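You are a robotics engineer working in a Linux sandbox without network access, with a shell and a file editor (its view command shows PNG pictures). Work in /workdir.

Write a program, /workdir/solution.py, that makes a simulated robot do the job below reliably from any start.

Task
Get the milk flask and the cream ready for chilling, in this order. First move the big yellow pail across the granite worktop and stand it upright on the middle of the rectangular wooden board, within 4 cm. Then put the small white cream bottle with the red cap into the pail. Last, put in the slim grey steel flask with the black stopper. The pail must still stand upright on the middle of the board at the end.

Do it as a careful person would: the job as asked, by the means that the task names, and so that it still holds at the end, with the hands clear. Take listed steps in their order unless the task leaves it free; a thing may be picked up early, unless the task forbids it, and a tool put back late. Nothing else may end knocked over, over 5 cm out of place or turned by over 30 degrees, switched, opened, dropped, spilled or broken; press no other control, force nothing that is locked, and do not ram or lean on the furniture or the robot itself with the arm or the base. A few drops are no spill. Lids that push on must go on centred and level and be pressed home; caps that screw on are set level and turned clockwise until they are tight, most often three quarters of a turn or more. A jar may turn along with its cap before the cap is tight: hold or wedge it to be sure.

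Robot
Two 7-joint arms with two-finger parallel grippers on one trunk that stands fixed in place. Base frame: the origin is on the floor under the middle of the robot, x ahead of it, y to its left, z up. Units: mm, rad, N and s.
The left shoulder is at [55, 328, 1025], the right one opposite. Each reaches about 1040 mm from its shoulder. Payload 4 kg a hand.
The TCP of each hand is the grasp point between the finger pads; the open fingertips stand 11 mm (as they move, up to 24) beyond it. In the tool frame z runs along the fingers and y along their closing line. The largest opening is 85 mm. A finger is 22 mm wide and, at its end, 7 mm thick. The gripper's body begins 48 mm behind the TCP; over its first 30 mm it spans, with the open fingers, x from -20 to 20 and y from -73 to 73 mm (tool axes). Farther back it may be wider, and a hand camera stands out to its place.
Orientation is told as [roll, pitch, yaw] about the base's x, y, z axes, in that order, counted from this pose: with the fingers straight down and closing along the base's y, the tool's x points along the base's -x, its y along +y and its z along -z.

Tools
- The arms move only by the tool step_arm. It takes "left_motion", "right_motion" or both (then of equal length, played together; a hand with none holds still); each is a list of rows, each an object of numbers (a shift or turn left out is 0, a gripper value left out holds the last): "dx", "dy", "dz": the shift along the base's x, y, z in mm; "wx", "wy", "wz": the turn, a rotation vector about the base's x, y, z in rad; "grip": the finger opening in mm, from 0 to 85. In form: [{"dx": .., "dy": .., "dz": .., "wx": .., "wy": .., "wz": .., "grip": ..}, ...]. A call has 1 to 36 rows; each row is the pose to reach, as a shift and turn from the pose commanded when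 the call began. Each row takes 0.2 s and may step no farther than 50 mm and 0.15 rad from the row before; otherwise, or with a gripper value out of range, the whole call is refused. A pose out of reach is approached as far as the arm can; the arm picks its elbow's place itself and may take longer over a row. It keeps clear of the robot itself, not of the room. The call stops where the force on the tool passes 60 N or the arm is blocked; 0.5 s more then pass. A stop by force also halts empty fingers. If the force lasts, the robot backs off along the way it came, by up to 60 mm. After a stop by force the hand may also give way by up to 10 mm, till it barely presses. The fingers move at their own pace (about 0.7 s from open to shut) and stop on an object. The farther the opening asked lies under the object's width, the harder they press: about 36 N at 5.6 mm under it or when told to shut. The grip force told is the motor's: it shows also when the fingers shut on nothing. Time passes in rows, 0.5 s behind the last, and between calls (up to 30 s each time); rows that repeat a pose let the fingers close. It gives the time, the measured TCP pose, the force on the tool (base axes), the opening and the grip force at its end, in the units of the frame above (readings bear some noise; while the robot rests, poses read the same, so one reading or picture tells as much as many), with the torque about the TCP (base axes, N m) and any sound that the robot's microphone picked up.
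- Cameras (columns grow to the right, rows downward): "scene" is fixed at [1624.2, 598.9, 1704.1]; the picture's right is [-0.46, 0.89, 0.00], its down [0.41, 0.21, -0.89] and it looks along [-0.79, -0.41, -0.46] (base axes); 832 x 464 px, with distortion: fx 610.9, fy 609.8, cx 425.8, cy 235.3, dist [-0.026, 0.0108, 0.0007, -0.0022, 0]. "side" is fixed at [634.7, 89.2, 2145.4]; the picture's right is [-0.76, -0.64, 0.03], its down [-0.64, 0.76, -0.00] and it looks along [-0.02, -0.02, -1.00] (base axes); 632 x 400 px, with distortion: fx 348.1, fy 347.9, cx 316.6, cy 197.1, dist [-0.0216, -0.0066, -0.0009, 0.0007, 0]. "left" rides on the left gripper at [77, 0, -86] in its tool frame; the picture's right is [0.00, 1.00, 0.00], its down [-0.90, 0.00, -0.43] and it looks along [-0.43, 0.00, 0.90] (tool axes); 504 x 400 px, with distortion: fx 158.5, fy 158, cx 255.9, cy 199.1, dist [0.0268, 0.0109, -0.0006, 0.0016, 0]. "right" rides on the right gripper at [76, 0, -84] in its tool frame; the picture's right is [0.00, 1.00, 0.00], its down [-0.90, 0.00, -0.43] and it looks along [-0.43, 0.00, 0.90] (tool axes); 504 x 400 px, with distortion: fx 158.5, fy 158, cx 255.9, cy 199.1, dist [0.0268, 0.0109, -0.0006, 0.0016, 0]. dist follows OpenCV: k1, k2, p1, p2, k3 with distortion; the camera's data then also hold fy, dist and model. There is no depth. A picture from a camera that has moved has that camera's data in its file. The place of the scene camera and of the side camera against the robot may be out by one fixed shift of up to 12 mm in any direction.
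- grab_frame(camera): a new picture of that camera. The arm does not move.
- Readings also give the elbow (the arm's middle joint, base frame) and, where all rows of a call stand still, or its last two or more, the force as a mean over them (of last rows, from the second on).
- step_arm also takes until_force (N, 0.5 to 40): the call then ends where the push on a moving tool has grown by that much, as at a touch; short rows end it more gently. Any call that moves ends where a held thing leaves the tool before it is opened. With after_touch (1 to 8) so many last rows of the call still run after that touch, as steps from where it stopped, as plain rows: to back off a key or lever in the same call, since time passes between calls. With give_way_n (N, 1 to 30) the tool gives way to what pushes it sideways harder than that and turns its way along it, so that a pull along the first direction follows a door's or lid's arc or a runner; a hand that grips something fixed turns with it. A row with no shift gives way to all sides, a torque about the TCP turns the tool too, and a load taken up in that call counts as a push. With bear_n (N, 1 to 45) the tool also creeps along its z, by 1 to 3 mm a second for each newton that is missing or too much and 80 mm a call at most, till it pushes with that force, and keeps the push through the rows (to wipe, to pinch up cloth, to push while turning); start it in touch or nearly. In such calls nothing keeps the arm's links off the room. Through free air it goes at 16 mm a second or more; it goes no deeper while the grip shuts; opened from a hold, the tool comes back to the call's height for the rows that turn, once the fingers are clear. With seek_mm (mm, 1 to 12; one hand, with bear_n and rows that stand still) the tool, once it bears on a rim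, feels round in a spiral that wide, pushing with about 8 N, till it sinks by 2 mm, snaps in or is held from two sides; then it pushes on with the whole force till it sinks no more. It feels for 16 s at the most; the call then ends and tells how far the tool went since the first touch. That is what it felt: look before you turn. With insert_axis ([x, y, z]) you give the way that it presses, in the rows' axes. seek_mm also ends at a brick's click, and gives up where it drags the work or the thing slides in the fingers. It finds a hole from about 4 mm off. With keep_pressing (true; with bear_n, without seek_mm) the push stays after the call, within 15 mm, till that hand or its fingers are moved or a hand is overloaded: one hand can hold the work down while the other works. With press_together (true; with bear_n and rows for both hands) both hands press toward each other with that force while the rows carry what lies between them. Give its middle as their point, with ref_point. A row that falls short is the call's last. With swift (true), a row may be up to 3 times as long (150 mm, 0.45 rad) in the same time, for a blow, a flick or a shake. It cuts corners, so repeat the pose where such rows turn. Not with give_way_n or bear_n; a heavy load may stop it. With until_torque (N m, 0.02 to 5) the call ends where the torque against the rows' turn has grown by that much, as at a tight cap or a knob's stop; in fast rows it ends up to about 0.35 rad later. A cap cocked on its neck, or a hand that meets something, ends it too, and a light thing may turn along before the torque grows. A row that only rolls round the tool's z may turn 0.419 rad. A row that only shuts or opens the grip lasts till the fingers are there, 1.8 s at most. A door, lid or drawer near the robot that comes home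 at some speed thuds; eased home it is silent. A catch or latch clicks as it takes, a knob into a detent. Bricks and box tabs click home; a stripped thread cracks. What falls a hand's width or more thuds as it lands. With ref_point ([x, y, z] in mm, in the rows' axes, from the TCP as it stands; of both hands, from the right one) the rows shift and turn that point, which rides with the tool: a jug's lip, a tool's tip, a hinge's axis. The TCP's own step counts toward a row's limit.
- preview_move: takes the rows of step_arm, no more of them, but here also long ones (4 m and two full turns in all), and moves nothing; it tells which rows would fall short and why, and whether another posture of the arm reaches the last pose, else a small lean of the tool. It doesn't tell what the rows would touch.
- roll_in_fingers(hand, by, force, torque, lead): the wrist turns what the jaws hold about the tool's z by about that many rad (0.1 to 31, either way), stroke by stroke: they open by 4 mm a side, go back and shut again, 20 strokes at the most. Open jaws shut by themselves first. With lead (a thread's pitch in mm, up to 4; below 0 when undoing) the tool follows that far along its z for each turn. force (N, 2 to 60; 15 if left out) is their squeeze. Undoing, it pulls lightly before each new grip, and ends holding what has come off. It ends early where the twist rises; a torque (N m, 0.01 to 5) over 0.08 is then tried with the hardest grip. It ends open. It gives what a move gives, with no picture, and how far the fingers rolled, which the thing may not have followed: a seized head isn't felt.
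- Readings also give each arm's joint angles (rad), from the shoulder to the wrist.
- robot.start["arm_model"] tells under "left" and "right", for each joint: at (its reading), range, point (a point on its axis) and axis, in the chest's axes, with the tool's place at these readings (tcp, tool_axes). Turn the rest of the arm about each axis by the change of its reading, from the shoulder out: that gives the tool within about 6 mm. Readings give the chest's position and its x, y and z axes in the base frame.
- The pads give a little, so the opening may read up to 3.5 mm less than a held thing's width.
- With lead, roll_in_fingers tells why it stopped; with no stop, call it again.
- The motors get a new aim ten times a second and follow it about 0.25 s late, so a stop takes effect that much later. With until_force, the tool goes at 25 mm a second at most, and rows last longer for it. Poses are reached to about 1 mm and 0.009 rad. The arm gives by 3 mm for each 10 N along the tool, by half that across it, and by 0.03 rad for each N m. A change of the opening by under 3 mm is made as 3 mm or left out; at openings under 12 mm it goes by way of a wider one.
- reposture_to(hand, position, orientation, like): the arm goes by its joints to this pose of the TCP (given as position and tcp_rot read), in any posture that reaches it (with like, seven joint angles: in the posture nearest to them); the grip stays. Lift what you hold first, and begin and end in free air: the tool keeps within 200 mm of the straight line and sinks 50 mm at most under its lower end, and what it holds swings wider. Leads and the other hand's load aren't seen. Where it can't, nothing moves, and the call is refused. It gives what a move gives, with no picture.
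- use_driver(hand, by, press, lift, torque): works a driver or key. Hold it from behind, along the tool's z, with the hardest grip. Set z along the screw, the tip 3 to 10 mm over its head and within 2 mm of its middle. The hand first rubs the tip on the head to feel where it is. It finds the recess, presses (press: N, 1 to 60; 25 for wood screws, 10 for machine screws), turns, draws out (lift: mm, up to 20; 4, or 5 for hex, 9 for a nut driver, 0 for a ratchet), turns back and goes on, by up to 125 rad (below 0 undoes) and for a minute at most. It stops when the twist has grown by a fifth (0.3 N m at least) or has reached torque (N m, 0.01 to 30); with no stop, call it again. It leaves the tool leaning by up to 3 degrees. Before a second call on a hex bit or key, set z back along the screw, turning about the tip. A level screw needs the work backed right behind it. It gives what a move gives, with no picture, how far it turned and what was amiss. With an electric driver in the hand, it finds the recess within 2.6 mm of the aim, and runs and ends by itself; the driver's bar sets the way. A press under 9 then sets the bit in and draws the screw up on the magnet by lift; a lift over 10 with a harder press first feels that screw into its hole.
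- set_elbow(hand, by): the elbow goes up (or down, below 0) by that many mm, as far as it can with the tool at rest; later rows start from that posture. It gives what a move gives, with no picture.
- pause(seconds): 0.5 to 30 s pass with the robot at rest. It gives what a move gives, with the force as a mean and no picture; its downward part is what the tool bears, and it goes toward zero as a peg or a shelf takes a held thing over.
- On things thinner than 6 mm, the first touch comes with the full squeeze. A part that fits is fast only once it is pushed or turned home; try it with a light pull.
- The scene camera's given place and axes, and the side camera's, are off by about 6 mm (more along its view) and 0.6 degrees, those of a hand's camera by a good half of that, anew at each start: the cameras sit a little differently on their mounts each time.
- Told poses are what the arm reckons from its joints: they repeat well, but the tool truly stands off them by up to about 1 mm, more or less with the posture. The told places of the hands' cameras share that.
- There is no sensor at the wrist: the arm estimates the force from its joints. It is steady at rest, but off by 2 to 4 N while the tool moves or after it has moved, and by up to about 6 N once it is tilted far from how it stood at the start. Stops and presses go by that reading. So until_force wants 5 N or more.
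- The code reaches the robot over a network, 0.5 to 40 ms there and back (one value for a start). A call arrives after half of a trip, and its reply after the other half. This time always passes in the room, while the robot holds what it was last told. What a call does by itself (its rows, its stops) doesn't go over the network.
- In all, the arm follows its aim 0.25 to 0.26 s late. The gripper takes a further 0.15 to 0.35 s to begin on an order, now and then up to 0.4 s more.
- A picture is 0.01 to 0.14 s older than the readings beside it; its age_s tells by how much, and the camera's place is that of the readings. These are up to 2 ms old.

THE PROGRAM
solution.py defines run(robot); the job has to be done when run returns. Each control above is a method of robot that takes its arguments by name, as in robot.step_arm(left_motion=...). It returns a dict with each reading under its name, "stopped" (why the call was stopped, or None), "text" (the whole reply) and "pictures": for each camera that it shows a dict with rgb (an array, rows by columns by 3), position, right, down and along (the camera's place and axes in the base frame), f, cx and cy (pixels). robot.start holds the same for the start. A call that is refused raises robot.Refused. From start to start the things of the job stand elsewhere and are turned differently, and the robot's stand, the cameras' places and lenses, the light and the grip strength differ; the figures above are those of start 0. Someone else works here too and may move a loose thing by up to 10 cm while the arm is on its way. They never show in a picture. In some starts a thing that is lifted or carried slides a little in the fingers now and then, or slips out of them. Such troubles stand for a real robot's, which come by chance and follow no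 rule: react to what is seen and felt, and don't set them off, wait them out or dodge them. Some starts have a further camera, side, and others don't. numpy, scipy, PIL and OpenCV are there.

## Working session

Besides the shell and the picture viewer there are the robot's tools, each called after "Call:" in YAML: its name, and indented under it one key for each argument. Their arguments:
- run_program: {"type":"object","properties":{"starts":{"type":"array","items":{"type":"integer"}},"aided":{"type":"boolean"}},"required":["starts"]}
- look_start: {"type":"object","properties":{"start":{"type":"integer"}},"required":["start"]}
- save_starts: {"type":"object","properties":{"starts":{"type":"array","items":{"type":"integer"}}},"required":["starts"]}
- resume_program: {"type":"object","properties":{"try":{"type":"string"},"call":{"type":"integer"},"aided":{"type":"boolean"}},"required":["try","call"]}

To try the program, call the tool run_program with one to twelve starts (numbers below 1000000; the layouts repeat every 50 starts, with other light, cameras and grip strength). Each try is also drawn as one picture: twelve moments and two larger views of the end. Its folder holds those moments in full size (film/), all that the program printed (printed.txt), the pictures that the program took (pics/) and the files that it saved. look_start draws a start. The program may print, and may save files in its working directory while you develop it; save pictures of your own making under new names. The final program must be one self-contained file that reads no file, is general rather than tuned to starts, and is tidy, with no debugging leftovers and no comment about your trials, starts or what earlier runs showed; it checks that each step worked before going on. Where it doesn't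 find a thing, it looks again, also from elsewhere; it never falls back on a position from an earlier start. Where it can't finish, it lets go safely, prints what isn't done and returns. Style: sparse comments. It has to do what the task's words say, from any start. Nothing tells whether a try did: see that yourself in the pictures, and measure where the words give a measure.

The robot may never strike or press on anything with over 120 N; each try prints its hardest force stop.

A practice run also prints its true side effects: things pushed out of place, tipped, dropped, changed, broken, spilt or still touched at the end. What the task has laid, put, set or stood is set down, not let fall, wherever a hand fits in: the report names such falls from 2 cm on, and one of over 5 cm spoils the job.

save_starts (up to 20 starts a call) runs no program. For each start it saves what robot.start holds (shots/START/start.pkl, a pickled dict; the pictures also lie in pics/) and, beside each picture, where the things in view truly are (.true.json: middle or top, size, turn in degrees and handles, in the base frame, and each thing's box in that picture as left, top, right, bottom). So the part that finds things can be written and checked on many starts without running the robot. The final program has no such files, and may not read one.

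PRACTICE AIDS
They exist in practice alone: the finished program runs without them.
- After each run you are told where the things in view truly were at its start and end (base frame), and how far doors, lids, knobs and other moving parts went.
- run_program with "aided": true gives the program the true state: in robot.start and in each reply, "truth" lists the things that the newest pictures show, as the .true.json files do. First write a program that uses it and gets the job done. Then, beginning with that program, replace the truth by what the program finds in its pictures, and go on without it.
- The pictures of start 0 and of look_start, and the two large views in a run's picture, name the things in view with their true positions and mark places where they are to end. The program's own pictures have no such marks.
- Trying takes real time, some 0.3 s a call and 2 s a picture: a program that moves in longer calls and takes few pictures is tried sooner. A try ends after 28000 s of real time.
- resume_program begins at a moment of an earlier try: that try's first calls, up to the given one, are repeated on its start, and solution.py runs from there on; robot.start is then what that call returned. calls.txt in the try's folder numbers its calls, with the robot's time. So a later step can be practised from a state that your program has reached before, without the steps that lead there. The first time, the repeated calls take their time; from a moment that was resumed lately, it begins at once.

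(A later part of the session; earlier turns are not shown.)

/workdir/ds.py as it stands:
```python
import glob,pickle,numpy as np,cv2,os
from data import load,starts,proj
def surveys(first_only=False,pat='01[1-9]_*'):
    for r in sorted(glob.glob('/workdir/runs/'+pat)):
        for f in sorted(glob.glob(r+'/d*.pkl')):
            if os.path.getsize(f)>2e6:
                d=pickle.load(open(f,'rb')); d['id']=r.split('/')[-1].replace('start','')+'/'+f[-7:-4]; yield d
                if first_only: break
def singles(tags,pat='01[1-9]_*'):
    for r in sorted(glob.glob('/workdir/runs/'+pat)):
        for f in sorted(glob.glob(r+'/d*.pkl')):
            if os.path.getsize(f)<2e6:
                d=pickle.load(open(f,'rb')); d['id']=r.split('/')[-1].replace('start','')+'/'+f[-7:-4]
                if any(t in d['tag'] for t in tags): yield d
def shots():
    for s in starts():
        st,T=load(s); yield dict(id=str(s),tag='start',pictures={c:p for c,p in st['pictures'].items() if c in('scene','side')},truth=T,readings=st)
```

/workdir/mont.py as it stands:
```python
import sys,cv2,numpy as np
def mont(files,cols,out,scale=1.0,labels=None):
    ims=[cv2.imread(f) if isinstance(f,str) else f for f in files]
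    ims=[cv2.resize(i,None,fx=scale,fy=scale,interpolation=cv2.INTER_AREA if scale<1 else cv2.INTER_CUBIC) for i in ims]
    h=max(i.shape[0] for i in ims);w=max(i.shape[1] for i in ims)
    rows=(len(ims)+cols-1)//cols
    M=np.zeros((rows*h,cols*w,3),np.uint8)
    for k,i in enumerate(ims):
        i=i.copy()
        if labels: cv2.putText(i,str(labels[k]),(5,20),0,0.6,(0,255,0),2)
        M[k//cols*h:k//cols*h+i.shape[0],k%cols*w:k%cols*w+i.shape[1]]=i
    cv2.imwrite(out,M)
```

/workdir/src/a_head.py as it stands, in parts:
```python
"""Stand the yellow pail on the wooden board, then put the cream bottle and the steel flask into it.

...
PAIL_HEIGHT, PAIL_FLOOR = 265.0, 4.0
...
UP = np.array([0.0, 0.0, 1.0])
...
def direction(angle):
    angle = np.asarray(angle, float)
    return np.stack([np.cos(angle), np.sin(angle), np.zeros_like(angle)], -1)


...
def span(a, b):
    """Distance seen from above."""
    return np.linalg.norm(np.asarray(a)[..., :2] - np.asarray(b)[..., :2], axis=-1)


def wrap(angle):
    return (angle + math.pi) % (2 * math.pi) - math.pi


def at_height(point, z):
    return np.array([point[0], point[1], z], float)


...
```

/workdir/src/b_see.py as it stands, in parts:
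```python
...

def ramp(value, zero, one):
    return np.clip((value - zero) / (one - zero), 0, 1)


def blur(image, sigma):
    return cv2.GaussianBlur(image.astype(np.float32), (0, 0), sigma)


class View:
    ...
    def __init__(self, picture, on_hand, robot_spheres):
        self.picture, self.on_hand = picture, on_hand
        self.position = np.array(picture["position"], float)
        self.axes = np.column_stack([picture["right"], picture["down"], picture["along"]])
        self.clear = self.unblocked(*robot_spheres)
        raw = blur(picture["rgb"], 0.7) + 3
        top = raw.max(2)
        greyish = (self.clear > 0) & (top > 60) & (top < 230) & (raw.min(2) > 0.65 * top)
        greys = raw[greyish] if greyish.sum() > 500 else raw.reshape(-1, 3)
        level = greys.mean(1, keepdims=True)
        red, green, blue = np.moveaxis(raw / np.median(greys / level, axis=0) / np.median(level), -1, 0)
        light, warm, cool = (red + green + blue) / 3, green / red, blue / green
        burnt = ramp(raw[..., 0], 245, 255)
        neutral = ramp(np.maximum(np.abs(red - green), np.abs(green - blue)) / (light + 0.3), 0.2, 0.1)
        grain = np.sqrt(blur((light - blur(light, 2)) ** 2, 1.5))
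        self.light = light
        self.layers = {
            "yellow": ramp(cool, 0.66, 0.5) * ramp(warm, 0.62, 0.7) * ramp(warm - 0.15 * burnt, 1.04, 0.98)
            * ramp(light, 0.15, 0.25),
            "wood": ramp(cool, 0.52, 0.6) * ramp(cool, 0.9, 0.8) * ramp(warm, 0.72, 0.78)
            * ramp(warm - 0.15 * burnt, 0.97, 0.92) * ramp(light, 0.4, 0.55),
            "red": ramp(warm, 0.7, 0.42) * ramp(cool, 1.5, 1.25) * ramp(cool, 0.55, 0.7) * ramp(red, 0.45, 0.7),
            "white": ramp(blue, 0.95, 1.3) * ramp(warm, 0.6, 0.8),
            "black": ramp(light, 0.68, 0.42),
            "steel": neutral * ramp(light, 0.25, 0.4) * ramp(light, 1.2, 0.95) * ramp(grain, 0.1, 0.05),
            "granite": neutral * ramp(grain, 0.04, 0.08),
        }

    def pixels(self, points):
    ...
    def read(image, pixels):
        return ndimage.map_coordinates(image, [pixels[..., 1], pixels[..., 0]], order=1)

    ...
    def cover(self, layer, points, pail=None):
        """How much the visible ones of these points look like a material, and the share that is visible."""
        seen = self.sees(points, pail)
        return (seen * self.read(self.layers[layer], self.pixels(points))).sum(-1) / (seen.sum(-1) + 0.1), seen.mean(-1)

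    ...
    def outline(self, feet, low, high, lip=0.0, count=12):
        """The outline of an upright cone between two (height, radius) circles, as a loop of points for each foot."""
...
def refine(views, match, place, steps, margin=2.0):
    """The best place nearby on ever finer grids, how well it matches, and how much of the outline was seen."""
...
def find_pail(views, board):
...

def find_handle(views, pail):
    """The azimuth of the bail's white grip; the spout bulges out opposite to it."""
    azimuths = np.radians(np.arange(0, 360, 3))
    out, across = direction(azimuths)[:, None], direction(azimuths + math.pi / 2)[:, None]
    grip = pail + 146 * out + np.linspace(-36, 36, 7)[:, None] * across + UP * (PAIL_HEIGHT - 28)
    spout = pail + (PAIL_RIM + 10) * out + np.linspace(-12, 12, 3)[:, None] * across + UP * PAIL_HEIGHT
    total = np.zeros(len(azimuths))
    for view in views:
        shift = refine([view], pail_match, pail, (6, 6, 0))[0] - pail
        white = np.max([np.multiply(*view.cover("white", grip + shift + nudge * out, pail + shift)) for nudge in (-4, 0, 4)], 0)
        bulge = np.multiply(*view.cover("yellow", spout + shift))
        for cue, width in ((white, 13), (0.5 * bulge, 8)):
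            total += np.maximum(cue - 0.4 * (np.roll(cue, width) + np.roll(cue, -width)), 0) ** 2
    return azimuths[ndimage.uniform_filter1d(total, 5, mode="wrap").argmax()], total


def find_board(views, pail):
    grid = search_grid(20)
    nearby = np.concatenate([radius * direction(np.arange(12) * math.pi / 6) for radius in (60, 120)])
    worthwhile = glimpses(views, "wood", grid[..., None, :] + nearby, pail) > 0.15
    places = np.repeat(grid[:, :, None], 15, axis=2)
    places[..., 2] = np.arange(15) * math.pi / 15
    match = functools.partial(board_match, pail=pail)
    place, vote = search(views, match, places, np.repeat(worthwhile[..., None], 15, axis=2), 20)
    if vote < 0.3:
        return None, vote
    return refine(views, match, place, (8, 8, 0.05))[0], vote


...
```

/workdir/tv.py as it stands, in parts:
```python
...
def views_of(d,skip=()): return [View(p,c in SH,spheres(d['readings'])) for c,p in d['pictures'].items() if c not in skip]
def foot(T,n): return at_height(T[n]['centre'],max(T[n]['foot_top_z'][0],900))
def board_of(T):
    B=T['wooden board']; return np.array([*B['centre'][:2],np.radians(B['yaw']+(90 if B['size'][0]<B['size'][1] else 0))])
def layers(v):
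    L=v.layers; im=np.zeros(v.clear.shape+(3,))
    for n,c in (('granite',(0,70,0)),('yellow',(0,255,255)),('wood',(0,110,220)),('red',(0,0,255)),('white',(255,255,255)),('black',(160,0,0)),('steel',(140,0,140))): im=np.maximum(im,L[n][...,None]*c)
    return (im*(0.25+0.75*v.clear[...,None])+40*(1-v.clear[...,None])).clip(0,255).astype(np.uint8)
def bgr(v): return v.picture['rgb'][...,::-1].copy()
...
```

View /workdir/v/a.png

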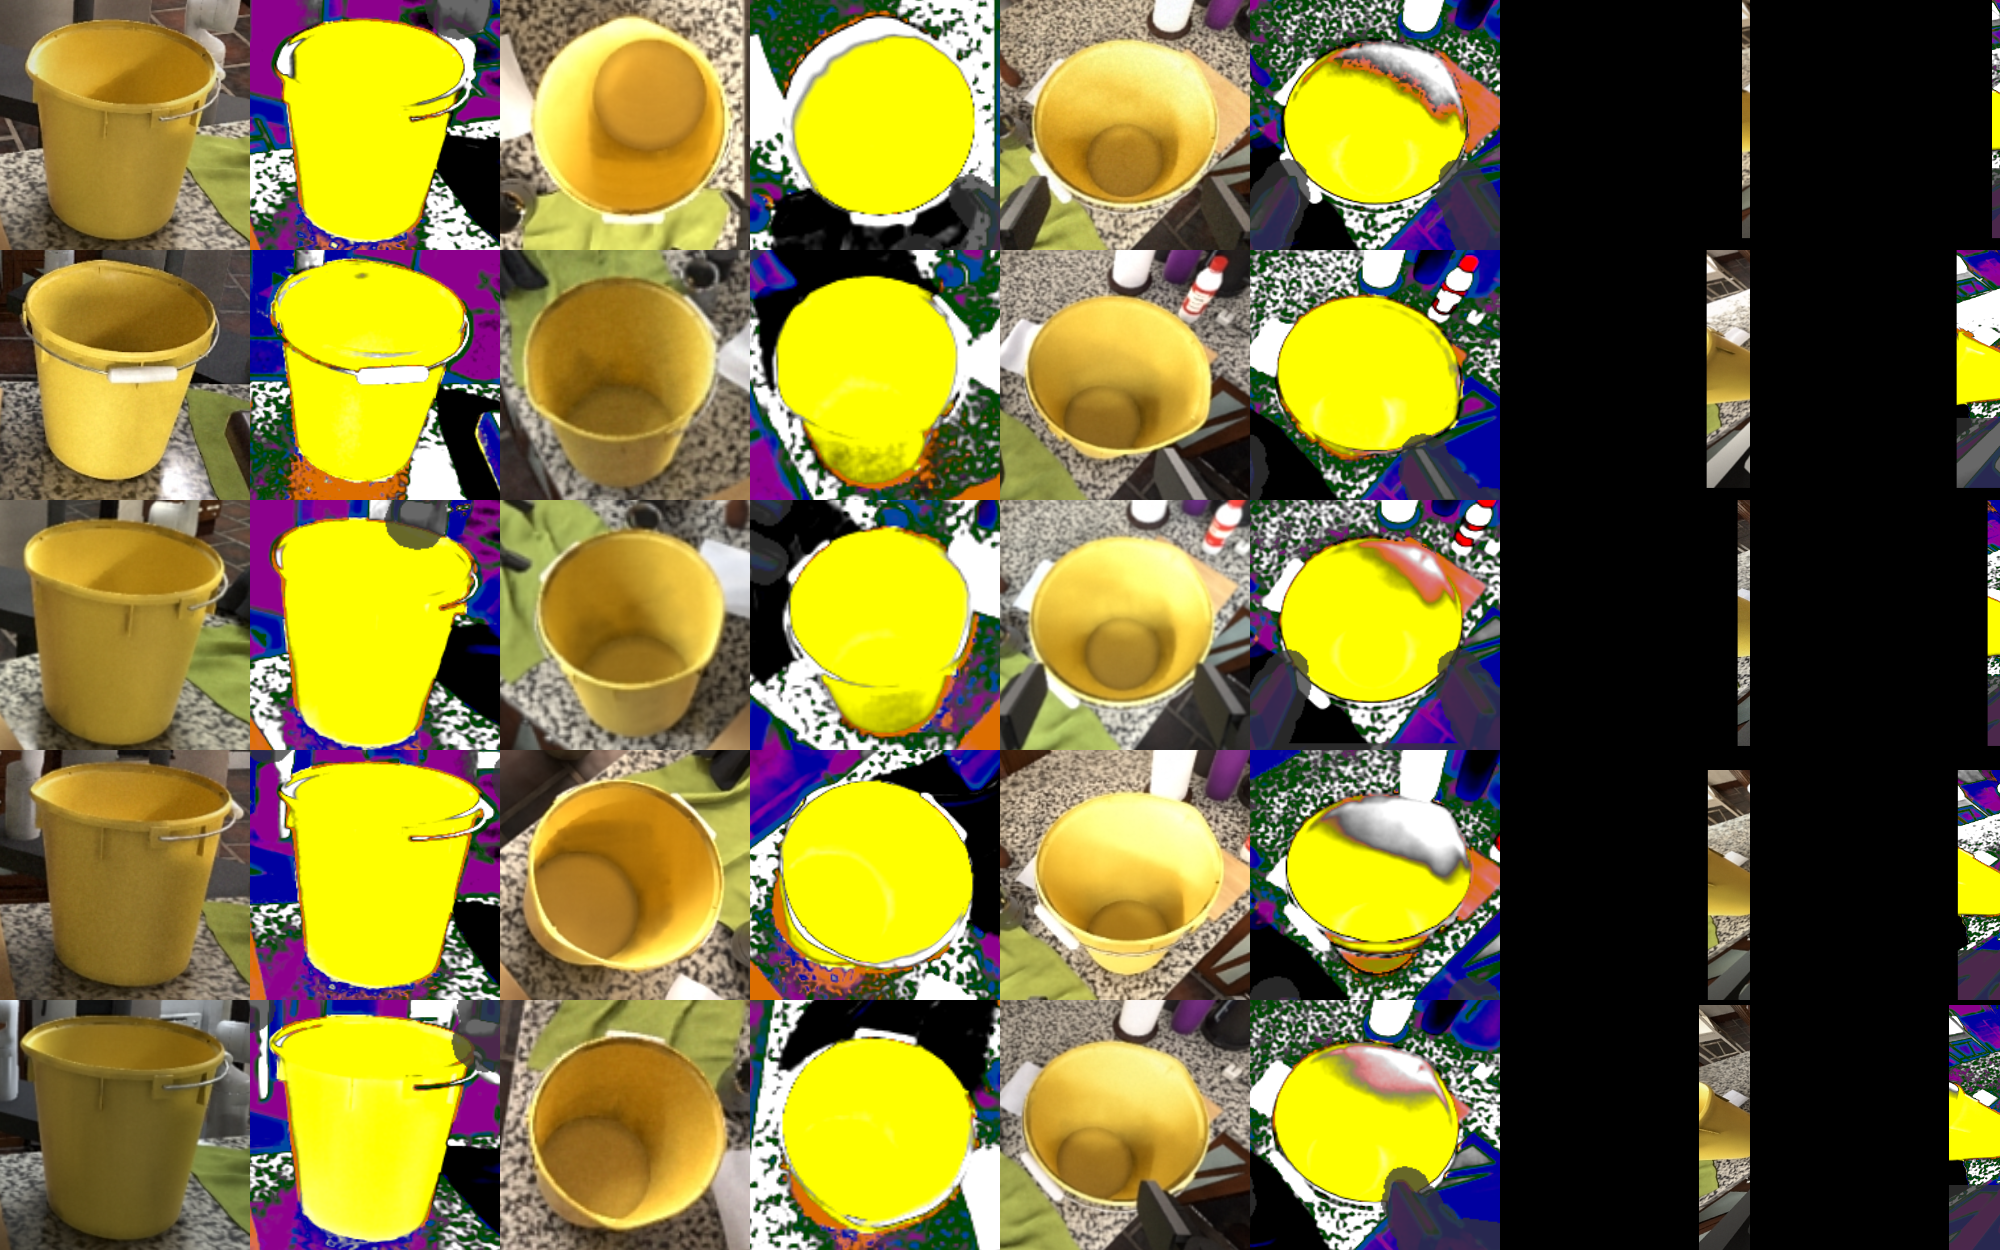

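```bash
cd /workdir && cat > x.py <<'E'
from tv import *
rng=np.random.default_rng(0)
S={'pail':[],'board':[]}
for d in list(surveys(True)):
    V=views_of(d); T=d['truth']; P=foot(T,'bucket'); B=board_of(T)
    for v,c in zip(V,d['pictures']):
        raw=blur(v.picture['rgb'],1)
        m=np.zeros(v.clear.shape,np.uint8); cv2.fillPoly(m,[v.pixels(v.outline(P,(2,101),(263,138))).astype(np.int32)],1)
        mb=np.zeros_like(m); a,b=direction(B[2]),direction(B[2]+np.pi/2)
        cv2.fillPoly(mb,[v.pixels(np.array([at_height(B,916)+i*125*a+j*75*b for i,j in((1,1),(1,-1),(-1,-1),(-1,1))])).astype(np.int32)],1)
        mb&=1-cv2.dilate(m,np.ones((15,15))); m=cv2.erode(m,np.ones((5,5) if v.on_hand else (21,21)))
        for n,k in(('pail',m),('board',mb)):
            if n=='board' and c=='scene': continue
            px=raw[(k>0)&(v.clear>0)]
            if len(px)>50: S[n].append(px[rng.choice(len(px),600)])
ims=[]
for i,j in((1,2),(0,1)):
    im=np.zeros((768,768,3),np.uint8)
    for g in range(0,256,32): im[767-g*3]=60; im[:,g*3]=60
    for n,c in(('pail',(0,255,255)),('board',(255,120,0))):
        p=np.concatenate(S[n]); im[(767-p[:,j]*3).astype(int),(p[:,i]*3).astype(int)]=c
    ims.append(im)
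mont(ims,2,'v/a.png',labels=['B over G','G over R'])
E
python3 x.py
```

```text
(no output)
```

View /workdir/v/a.png

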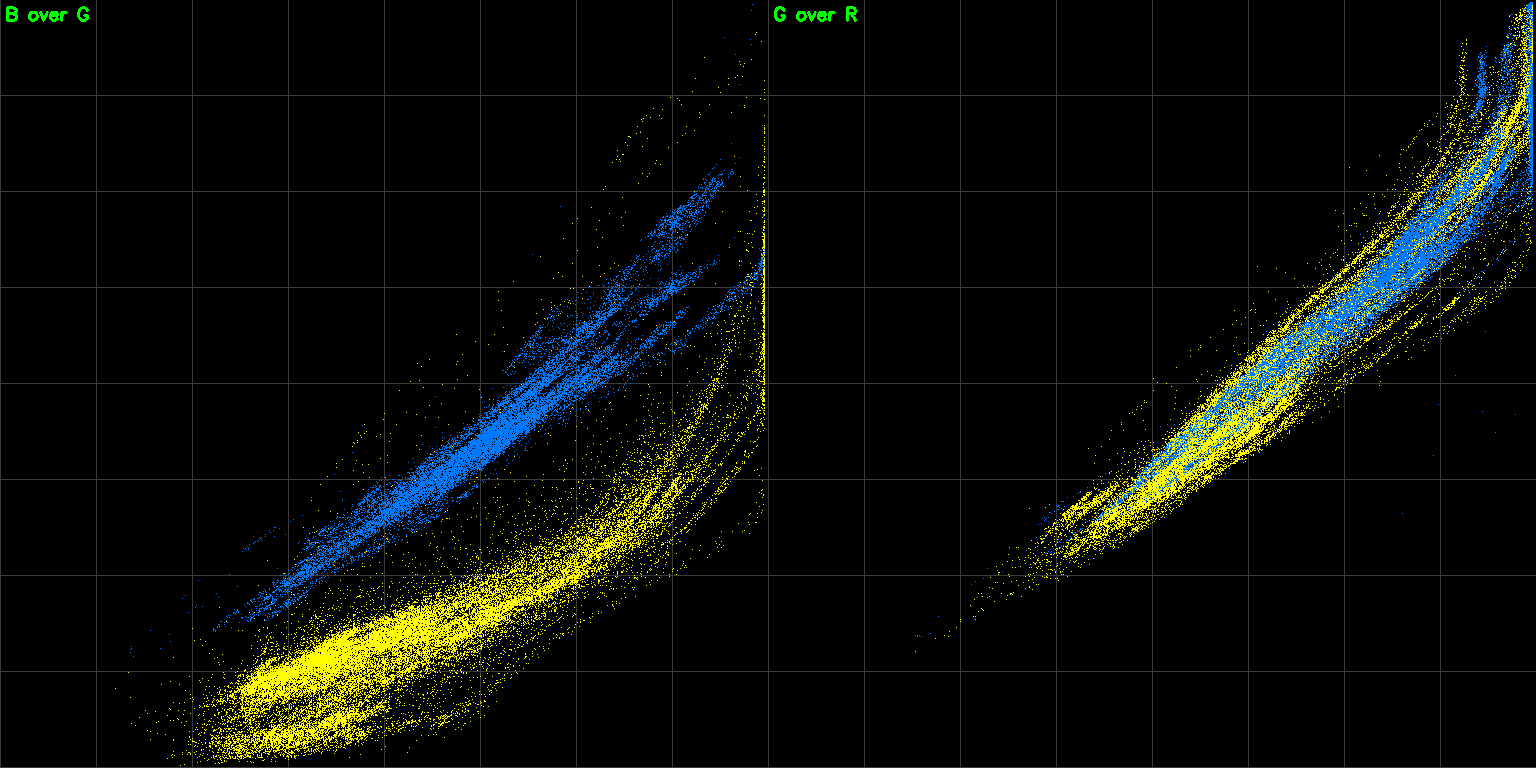

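```bash
cd /workdir && python3 - <<'E'
s=open('src/b_see.py').read()
s=s.replace('''        top = raw.max(2)
        greyish = (self.clear > 0) & (top > 60) & (top < 230) & (raw.min(2) > 0.65 * top)
''','''        fullness = raw / np.maximum(raw.max((0, 1)), 235)
        raw *= 1 + 0.85 * fullness ** 13  # the camera compresses highlights
        top = raw.max(2)
        greyish = (self.clear > 0) & (top > 60) & (top < 260) & (raw.min(2) > 0.65 * top)
''')
s=s.replace("burnt = ramp(raw[..., 0], 245, 255)","burnt = ramp(fullness[..., 0], 0.94, 0.99)")
s=s.replace('"white": ramp(blue, 0.95, 1.3) * ramp(warm, 0.6, 0.8),','"white": ramp(blue, 0.95, 1.3) * ramp(warm, 0.6, 0.8) * ramp(cool, 0.72, 0.85),')
open('src/b_see.py','w').write(s)
E
cat > x.py <<'E'
from tv import *
ims={c:np.zeros((400,720,3),np.uint8) for c in('scene','side','left','right')}
rng=np.random.default_rng(1)
for d in list(surveys(True)):
    V=views_of(d); T=d['truth']; P=foot(T,'bucket'); sp=np.radians(T['bucket']['yaw']+90)
    col=rng.integers(80,255,3).tolist()
    for v,c in zip(V,d['pictures']):
        p=refine([v],pail_match,P,(6,6,0))[0]
        az=sp+np.radians(np.arange(-180,180,2)); r=np.arange(120,175)
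        pts=p+direction(az)[:,None]*r[:,None]+UP*263
        px=v.pixels(pts); R=120+v.read(v.layers['yellow'],px).sum(1); ok=(v.read(v.clear,px).min(1)>.5)&(np.linalg.norm(px[:,0]-px[:,-1],axis=1)>12)
        for i in range(179):
            if ok[i]&ok[i+1]: cv2.line(ims[c],(4*i,int(400-(R[i]-120)*8)),(4*i+4,int(400-(R[i+1]-120)*8)),col)
for im in ims.values():
    im[::80]=70; im[:,::60]=70
mont(list(ims.values()),2,'v/a.png',labels=list(ims))
print(sorted(round(d['truth']['bucket']['yaw']) for d in shots() if int(d['id'])<50))
E
python3 x.py
```

```text
[-147, -141, -141, -140, -139, -139, -139, -139, -138, -138, -138, -138, -137, -137, -136, -136, -136, -136, -135, -135, -134, -134, -134, -133, -133, -133, -131, -130, -130, -130, -130, -129, -128, -122, -51, -50, -49, -46, -44, -41, -6, 37, 42, 45, 50, 127, 128, 130, 134, 144]
```

View /workdir/v/a.png

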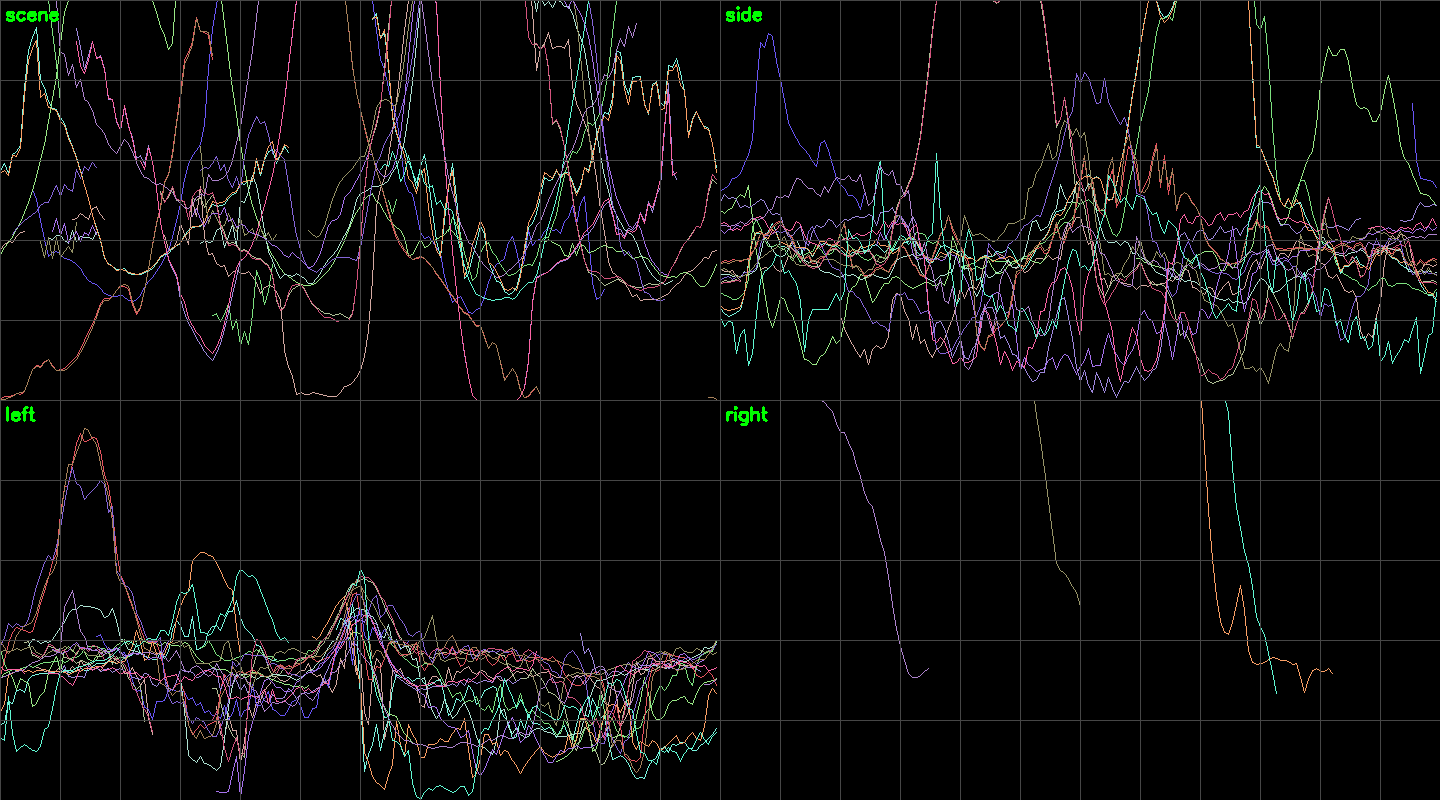

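```bash
cd /workdir && cat > x.py <<'E'
from tv import *
ims=[]
for d in list(surveys(True))[:12]:
    V=views_of(d); T=d['truth']; P=foot(T,'bucket'); sp=np.radians(T['bucket']['yaw']+90)
    for v,c in zip(V,d['pictures']):
        if c not in('left','side'): continue
        p=refine([v],pail_match,P,(6,6,0))[0]
        az=sp+np.radians(np.arange(-90,270,.75)); r=np.arange(170,115,-.6)
        pts=p+direction(az)[None]*r[:,None,None]+UP*263
        px=v.pixels(pts).astype(np.float32); im=cv2.remap(bgr(v),px,None,cv2.INTER_LINEAR)
        f=im.astype(float); f*=1+.85*(f/255)**13
        ims+=[im,np.repeat(np.clip(f[...,2:]-f[...,:1],0,510)/2,3,2).astype(np.uint8)]
mont(ims,4,'v/a.png')
E
python3 x.py
```

```text
(no output)
```

View /workdir/v/a.png

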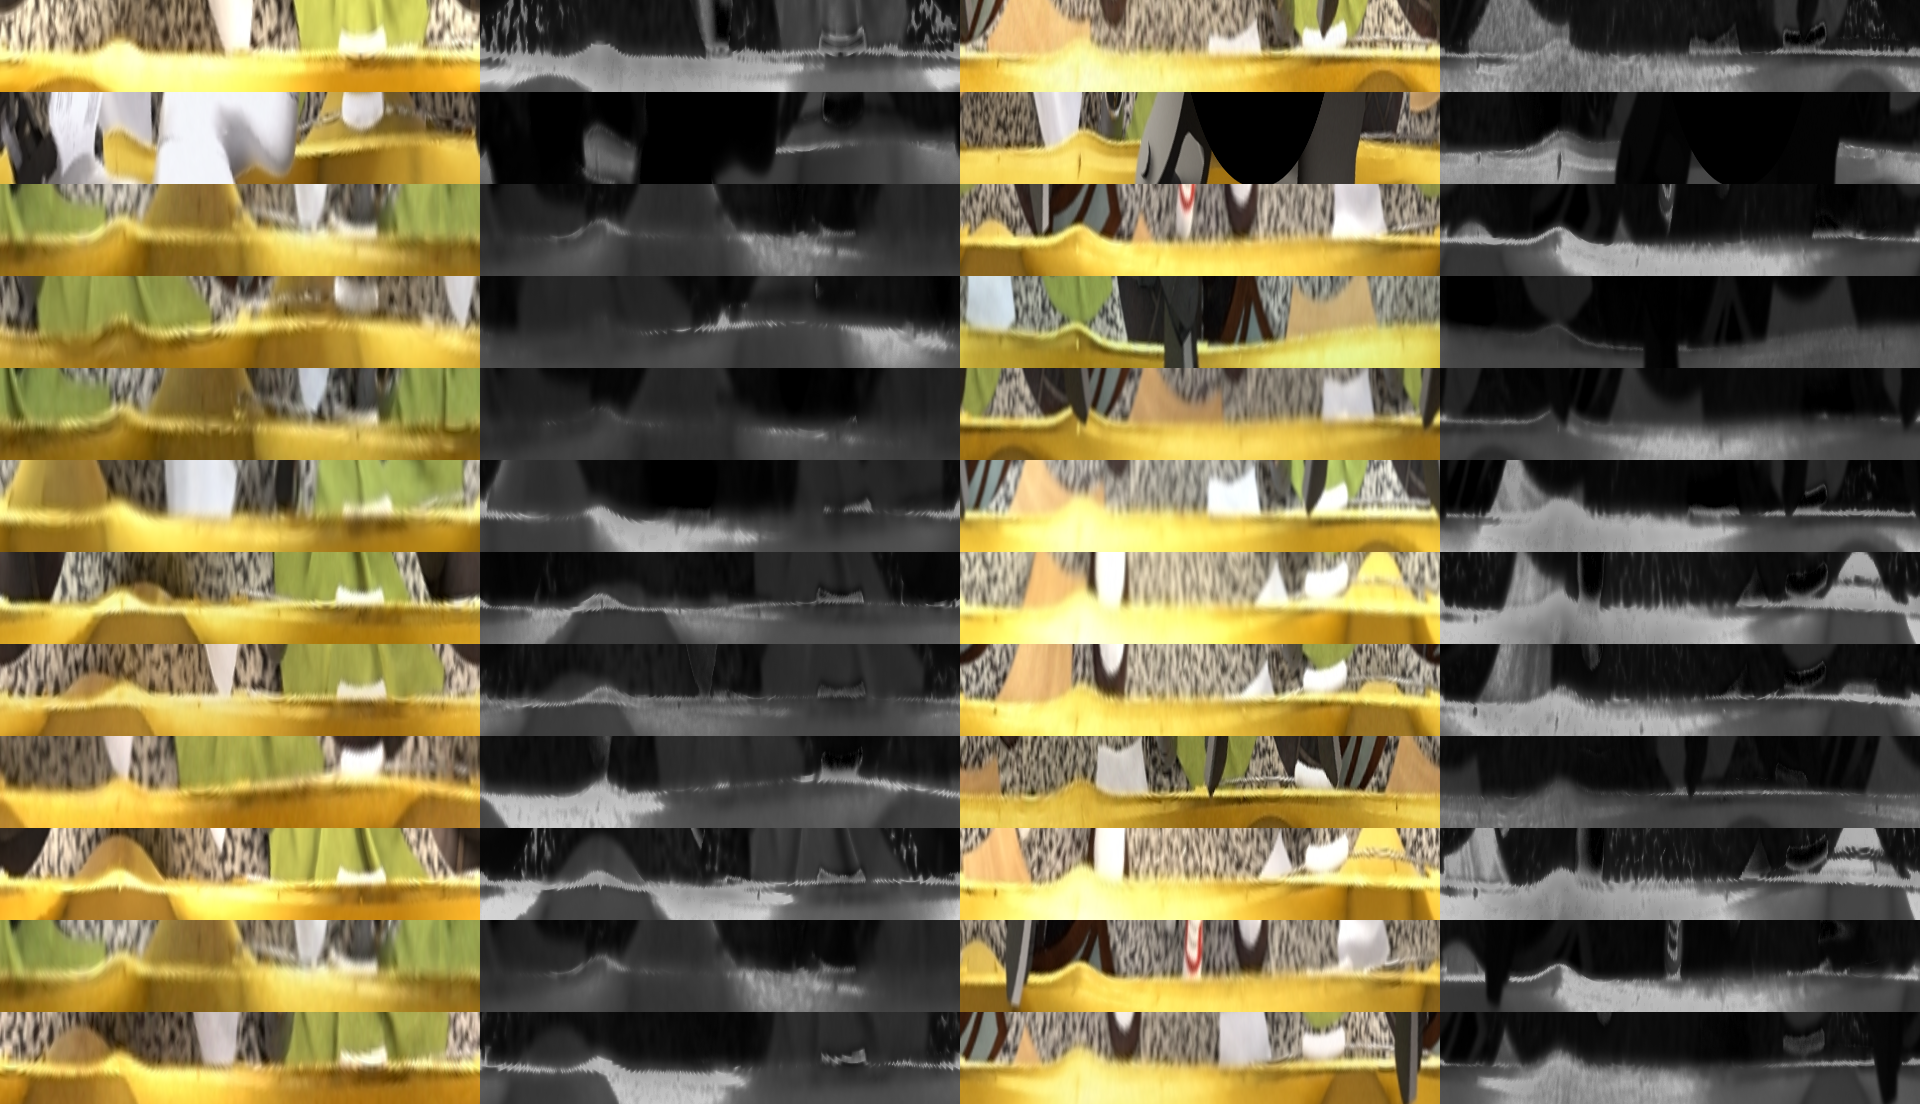

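```bash
cd /workdir && python3 - <<'E'
s=open('src/b_see.py').read()
s=s.replace('''        raw = blur(picture["rgb"], 0.7) + 3
        fullness = raw / np.maximum(raw.max((0, 1)), 235)
        raw *= 1 + 0.85 * fullness ** 13  # the camera compresses highlights
''','''        self.colour = blur(picture["rgb"], 0.7)
        fullness = np.minimum(self.colour / np.maximum(blur(self.colour, 2).max((0, 1)), 230), 1)
        raw = 3 + self.colour * (1 + 0.8 * fullness ** 13)  # the camera compresses highlights
''')
s=s.replace("burnt = ramp(fullness[..., 0], 0.94, 0.99)","burnt = ramp(fullness[..., 0], 0.9, 0.97)")
s=s.replace("ramp(warm - 0.15 * burnt, 1.04, 0.98)","ramp(warm - 0.3 * burnt, 1.04, 0.98)")
s=s.replace("ramp(warm, 0.62, 0.7) *","ramp(warm + 0.2 * burnt, 0.62, 0.7) *")
s=s.replace("ramp(warm, 0.72, 0.78)","ramp(warm + 0.25 * burnt, 0.72, 0.78)")
a=s.index('def find_handle'); b=s.index('def find_board')
s=s[:a]+'''def spout_evidence(view, pail):
    """For each of AZIMUTHS how much better the rim's edge is met by a circle that bulges out there."""
    foot = refine([view], pail_match, pail, (6, 6, 0))[0]
    radii = np.arange(110, 170)
    pixels = view.pixels(foot + direction(AZIMUTHS)[:, None] * radii[:, None] + UP * (PAIL_HEIGHT - 2))
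    colour = np.array([view.read(channel, pixels) for channel in np.moveaxis(view.colour, -1, 0)])
    inner, outer = np.roll(colour, 2, -1), np.roll(colour, -2, -1)
    yellow = ndimage.maximum_filter1d(np.roll(view.read(view.layers["yellow"], pixels), 3, -1), 3)
    edge = np.tanh(np.abs(inner - outer).sum(0) / 90) * yellow * view.read(view.clear, pixels)[:, 22:42].min(1)[:, None]
    sharp = ramp(np.linalg.norm(pixels[:, 40] - pixels[:, 30], axis=-1), 1.5, 5)

    def along(outline):
        return (sharp * view.read(edge, np.stack(np.broadcast_arrays(outline - radii[0], np.arange(len(AZIMUTHS))), -1))).sum(-1)

    circles = np.array(list(itertools.product(range(-9, 10), range(-9, 10), range(134, 143))))
    circles = circles @ (direction(AZIMUTHS) + UP).T
    circle = circles[along(circles).argmax()]
    return along(circle + 9.5 * np.exp(-(wrap(AZIMUTHS - AZIMUTHS[:, None]) / 0.24) ** 2)) - along(circle)


def find_handle(views, pail):
    """The azimuth at which the bail hangs, opposite to the spout."""
    evidence = np.array([spout_evidence(view, pail) for view in views])
    return AZIMUTHS[evidence.sum(0).argmax()] + math.pi, evidence


'''+s[b:]
s=s.replace("def ramp(","AZIMUTHS = np.radians(np.arange(0, 360, 3))\n\n\ndef ramp(",1)
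open('src/b_see.py','w').write(s)
E
cat > t_h.py <<'E'
from tv import *
for d in surveys(False):
    T=d['truth']; P=foot(T,'bucket'); B=board_of(T)
    if span(foot(T,'cream bottle'),P)<100: continue
    V=views_of(d); p,vp=find_pail(V,B)
    h,ev=find_handle(V,p); sp=np.radians(T['bucket']['yaw']+90); near=abs(wrap(AZIMUTHS-sp))<.15; far=abs(wrap(AZIMUTHS-sp))>.3
    print('%-12s'%d['id'],(p-P)[:2],'%.1f %4.0f'%(vp,np.degrees(wrap(h-sp-np.pi))),' | '.join('%5.1f %5.1f'%(e[near].max(),e[far].max()) for e in [*ev,ev.sum(0)]))
E
python3 t_h.py
```

```text
011_0/001    [-0.9 -2.8] 2.3    2   2.6   2.9 |   3.8  -0.5 |   1.8  -0.5 |   0.0   0.0 |   5.9  -1.2
011_0/010    [-4.6 -0.7] 2.3   -3   0.4  -0.5 |   4.2   0.3 |   3.5  -0.6 |   0.1   2.1 |   7.6  -4.3
011_0/017    [-4.6 -0.3] 2.3   -3   1.3  -0.2 |   4.2   0.3 |   3.4   0.5 |   0.5   2.1 |   8.8  -4.5
011_0/024    [-4.6 -0.9] 2.3   -3   2.0   0.4 |   4.2   0.3 |   3.4  -0.6 |  -0.2   2.0 |   8.9  -3.8
011_0/032    [-4.8 -0.5] 2.3   -3   0.4  -0.4 |   4.2   0.3 |   4.3   0.9 |   0.4   2.1 |   8.6  -4.5
011_21/001   [-0.6  1.6] 2.0    3   5.6   0.2 |   0.0   0.0 |   2.7   0.0 |   0.0   0.0 |   8.4  -0.0
011_21/010   [-3.1 -0.8] 2.3   -1   4.9   0.3 |   2.2   0.1 |   4.2  -0.9 |   0.0   0.4 |  11.2  -5.7
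012_13/001   [-4.8  4. ] 2.5    1   1.1   1.1 |   2.5   0.5 |   6.8   0.4 |   0.0   0.0 |   9.6  -0.8
012_17/001   [ 4.5 10.6] 2.3   -1   3.3   0.7 |   0.6   0.3 |  -0.1  -1.8 |   0.0   0.0 |   2.6  -3.9
012_17/010   [0.2 6. ] 2.4    3   6.3   0.9 |   2.8  -0.1 |   2.6   0.9 |  -0.0   2.3 |  10.5  -2.9
012_2/001    [ 1.3 -3.5] 2.3    6   0.0   0.2 |  -0.7   0.2 |   1.4  -1.2 |   0.0   0.0 |   0.4  -1.0
012_2/010    [-2.  -2.3] 2.4    0   0.2  -0.0 |   3.3   0.7 |   3.8  -0.9 |   1.0   1.1 |   5.8  -3.6
012_33/001   [1.8 2.2] 2.4   -3   3.8   1.8 |   1.4  -0.9 |   3.0  -0.2 |   0.0   0.0 |   6.2  -1.4
012_35/001   [ 2.  -6.1] 2.2   -8   0.9   0.3 |  -1.3   2.0 |   2.1  -0.6 |   0.0   0.0 |  -0.5  -2.7
012_35/010   [-1.5 -3.6] 2.5    1   1.1   0.1 |   6.8   0.1 |   2.4   3.3 |   0.1   0.4 |  10.2  -0.4
012_35/017   [-1.2 -3.9] 2.5    1   1.2   0.1 |   6.7   0.1 |   2.7   3.4 |   0.4   0.4 |  10.8  -0.7
012_35/028   [-1.5 -3.8] 2.5    4   1.2   0.2 |   6.6   0.1 |   2.3   3.3 |  -1.9   0.2 |   6.9  -1.1
012_4/001    [-2.2 -3.5] 2.3   -2   4.6   0.1 |  -3.7   0.1 |   2.7  -0.6 |   0.0   0.0 |   1.9  -4.6
012_4/010    [-5.5 -1.5] 2.5    1  -0.1   1.2 |   2.7  -1.6 |   3.1   1.4 |   0.6   0.6 |   4.7  -4.2
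012_43/001   [-2.4 -5.5] 2.3    1   0.5   0.5 |   2.3  -0.5 |   3.6  -0.4 |   0.0   0.0 |   6.4  -2.8
012_47/001   [-0.4 -5.8] 2.2    3   2.2   0.0 |  -1.4   1.0 |   3.7  -0.1 |   0.0   0.0 |   3.0  -2.0
012_47/010   [-1.7 -2.9] 2.3   -1   4.3   0.8 |   7.2   3.2 |   3.1   1.0 |   2.0   1.1 |  15.2  -0.3
012_47/021   [-4.  -4.9] 2.3   -1   4.3   0.7 |   7.7   3.3 |   2.8   1.1 |   1.5   1.2 |  14.4  -0.8
013_13/001   [-5.5  4.5] 2.6    1   1.1   1.0 |   2.6   1.1 |   7.7   0.2 |   0.0   0.0 |  10.0  -1.0
013_13/010   [-4.4  6.4] 2.4    0   2.0   3.4 |   0.4  -0.8 |   4.7  -0.9 |   2.8   2.2 |   7.0  -3.1
013_18/001   [0.1 5.1] 2.6   -0  -1.7   0.1 |   0.9   0.1 |   2.8   0.0 |  -3.6   0.0 |  -3.5  -4.2
013_18/010   [-0.6  4.4] 2.4   -1   1.7   1.0 |   5.2  -0.8 |   4.2   0.8 |   3.9   1.8 |  13.8  -5.4
013_18/021   [-0.7  4.6] 2.4   -1   2.2   0.5 |   5.2  -0.7 |   4.0   0.7 |   3.8   1.3 |  14.5  -7.3
013_25/001   [-5.6 -1.3] 2.3   -1   6.4   0.2 |   4.4   0.2 |   1.5   0.0 |   0.0   0.0 |  12.3  -3.1
013_25/010   [-5.6  0.4] 2.2   -2   3.7  -0.2 |   3.5  -1.2 |   1.8   0.3 |   1.6   1.4 |   9.3  -5.9
013_25/021   [-5.2  0.1] 2.2   -2   3.0  -0.2 |   3.5  -1.1 |   1.5  -0.1 |   1.8   1.5 |   9.4  -4.1
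013_25/032   [-6.7  0.4] 2.2   -2   3.5  -0.2 |   3.6  -1.1 |   1.2   0.8 |   2.7   2.0 |   9.3  -5.6
013_33/001   [1.1 2.5] 2.4    3   3.8   1.9 |   2.1   0.5 |   2.4  -0.1 |   0.0   0.0 |   6.4   0.9
013_33/012   [1.  3.3] 2.4    3   4.1   1.9 |   2.1   0.6 |   2.3  -0.2 |   0.0   0.0 |   6.8   1.0
013_33/021   [0.3 6.8] 2.3    1   3.3  -0.2 |   4.9   0.3 |  -0.0  -0.8 |  -3.0   0.7 |   5.0  -4.5
013_35/001   [ 1.6 -5.7] 2.3   -5   0.9   0.3 |  -2.1   1.0 |   0.6  -0.9 |   0.0   0.0 |  -1.8  -4.1
013_35/010   [-1.5 -4. ] 2.3   -1   1.3   0.1 |   6.7   1.2 |   2.0   2.4 |   0.4   1.2 |  10.1  -1.0
013_35/021   [-1.5 -3.8] 2.4   -1   1.4   0.1 |   6.7   1.3 |   2.3   2.7 |   0.7   1.1 |  10.5  -1.1
013_43/001   [-2.8 -6.1] 2.2    1   0.5   0.5 |   2.7  -0.6 |   4.0  -0.0 |   0.0   0.0 |   7.2  -3.7
013_43/012   [-3.5 -6.5] 2.2    1   0.5   0.5 |   3.4  -0.2 |   4.1  -0.0 |   0.0   0.0 |   8.0  -2.9
013_43/021   [-7.7 -4.1] 2.3   -1   3.2   1.8 |   5.6   0.1 |   0.8  -0.8 |   0.0   0.2 |   9.0  -0.8
013_48/001   [-5.6 -1.3] 2.4    1   0.1   0.9 |   3.4   1.0 |   5.8  -0.8 |   0.0   0.0 |   8.0   0.1
013_48/010   [-5.  -1.1] 2.4    5   0.0   0.0 |   4.6   1.5 |   3.5  -0.6 |   0.9   1.6 |   6.4  -6.1
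013_48/021   [-5.2 -1.3] 2.4    5   0.1   0.0 |   4.6   1.3 |   3.3  -0.8 |   0.5   1.5 |   5.6  -6.4
013_48/032   [-5.2 -1.4] 2.4    8   0.1   0.0 |   4.4   1.4 |   4.0  -1.1 |   0.9   1.9 |   6.5  -5.1
013_9/001    [ 3.2 -0.2] 2.4   -1  -1.2   5.4 |   2.8   0.2 |   0.3  -1.3 |   0.0   0.9 |   1.1  -3.8
013_9/010    [-0. -1.] 2.3   -4   1.3   3.5 |   3.9  -0.8 |  -0.6   0.3 |   0.7   1.4 |   3.5  -1.9
```

```bash
cd /workdir && python3 - <<'E'
s=open('src/b_see.py').read()
a=s.index('def spout_evidence'); b=s.index('def find_handle')
s=s[:a]+'''def spout_evidence(view, pail):
    """For each of AZIMUTHS how much the rim's edge bulges there, and a white grip shows on the opposite side."""
    foot = refine([view], pail_match, pail, (6, 6, 0))[0]
    out, radii = direction(AZIMUTHS)[:, None], np.arange(110, 170)
    pixels = view.pixels(foot + out * radii[:, None] + UP * (PAIL_HEIGHT - 2))
    colour = np.array([view.read(channel, pixels) for channel in np.moveaxis(view.colour, -1, 0)])
    red, green, blue = np.roll(colour, 2, -1) - np.roll(colour, -2, -1)
    yellow = ndimage.maximum_filter1d(np.roll(view.read(view.layers["yellow"], pixels), 4, -1), 5)
    edge = np.maximum(np.maximum(red + green, green - blue), 0) * yellow
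    edge *= view.read(view.clear, pixels)[:, 22:42].min(1, keepdims=True) / (edge.max(1, keepdims=True) + 20)
    sharp = ramp(np.linalg.norm(pixels[:, 40] - pixels[:, 30], axis=-1), 1.5, 5)

    def along(outline):
        return (sharp * view.read(edge, np.stack(np.broadcast_arrays(outline - radii[0], np.arange(len(AZIMUTHS))), -1))).sum(-1)

    circles = np.array(list(itertools.product(range(-9, 10), range(-9, 10), range(134, 143))))
    circles = circles @ (direction(AZIMUTHS) + UP).T
    circle = circles[along(circles).argmax()]
    bulge = along(circle + 9.5 * np.exp(-(wrap(AZIMUTHS - AZIMUTHS[:, None]) / 0.24) ** 2)) - along(circle)

    def whiteness(radius, lengths):
        points = foot - radius * out + np.array(lengths)[:, None] * np.cross(UP, out) + UP * (PAIL_HEIGHT - 28)
        return view.cover("white", points, foot)

    grip, shown = whiteness(147, np.linspace(-33, 33, 9))
    around = np.maximum(whiteness(170, np.linspace(-40, 40, 9))[0], whiteness(147, [-66, -58, 58, 66])[0])
    return bulge + 5 * shown * (grip ** 2 * (1 - around ** 2) - 0.5 * (1 - grip))


'''+s[b:]
open('src/b_see.py','w').write(s)
E
python3 t_h.py | grep /001
```

```text
011_0/001    [-0.9 -2.8] 2.3   -1   4.3   2.7 |   0.1  -1.5 |   2.4  -1.9 |   0.0   0.0 |   5.3  -5.3
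011_21/001   [-0.6  1.6] 2.0    3   0.1   5.6 |   4.9   1.0 |   6.6   0.0 |   0.0   0.0 |  11.5   2.2
012_13/001   [-4.8  4. ] 2.5   -2   2.7   1.5 |   1.9   1.2 |   5.8   2.6 |   0.0   0.1 |   9.8   3.3
012_17/001   [ 4.5 10.6] 2.3   -1   6.9   1.5 |   4.3   2.1 |   8.8  -1.1 |   0.6   0.0 |  16.0  -3.8
012_2/001    [ 1.3 -3.5] 2.3    3   1.4   1.0 |   0.3  -0.3 |   1.5  -1.8 |   0.0   0.0 |   2.7  -5.5
012_33/001   [1.8 2.2] 2.4    0   2.8   1.9 |   1.7  -1.1 |   5.9  -0.0 |   0.0   0.0 |   9.4  -4.7
012_35/001   [ 2.  -6.1] 2.2    1   2.6   1.1 |   6.5  -0.1 |   8.1   2.8 |   0.0   0.0 |  16.6  -4.5
012_4/001    [-2.2 -3.5] 2.3    1  -5.8   3.0 |   5.0   0.4 |   8.8   2.1 |   0.0   0.0 |   6.2  -2.7
012_43/001   [-2.4 -5.5] 2.3    1   0.2   1.3 |   0.5  -1.8 |   5.2  -1.2 |   0.0   0.0 |   5.3  -4.5
012_47/001   [-0.4 -5.8] 2.2    0   2.9   3.7 |   2.6   0.7 |   8.2   2.1 |   0.0   0.1 |  13.7  -2.7
013_13/001   [-5.5  4.5] 2.6    1   2.9   1.7 |   2.5   0.4 |   9.3   0.2 |   0.2   0.6 |  14.5  -0.2
013_18/001   [0.1 5.1] 2.6    6   0.8   0.2 |   2.9  -1.1 |   7.6   2.5 |  -4.6   0.0 |   2.5  -5.1
013_25/001   [-5.6 -1.3] 2.3    5   4.2   1.6 |   2.6  -2.1 |   2.6  -0.8 |   0.0   0.0 |   6.7  -3.7
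013_33/001   [1.1 2.5] 2.4    0   2.8   1.9 |   1.8  -1.1 |   4.5   1.2 |   0.0   0.0 |   8.0  -5.0
013_35/001   [ 1.6 -5.7] 2.3    1   2.6   1.1 |   6.7  -0.1 |   8.1   2.7 |   0.0   0.0 |  16.7  -4.1
013_43/001   [-2.8 -6.1] 2.2    1   0.2   1.4 |   2.3  -0.4 |   7.2  -1.5 |   0.0   0.0 |   9.6  -1.8
013_48/001   [-5.6 -1.3] 2.4    1   3.3   0.9 |   1.0  -0.0 |   4.4   2.7 |   0.0   1.1 |   7.8  -4.8
013_9/001    [ 3.2 -0.2] 2.4   -1  -0.2   2.3 |   9.8   0.6 |   4.1  -1.3 |   0.0   1.1 |  13.7  -2.9
```

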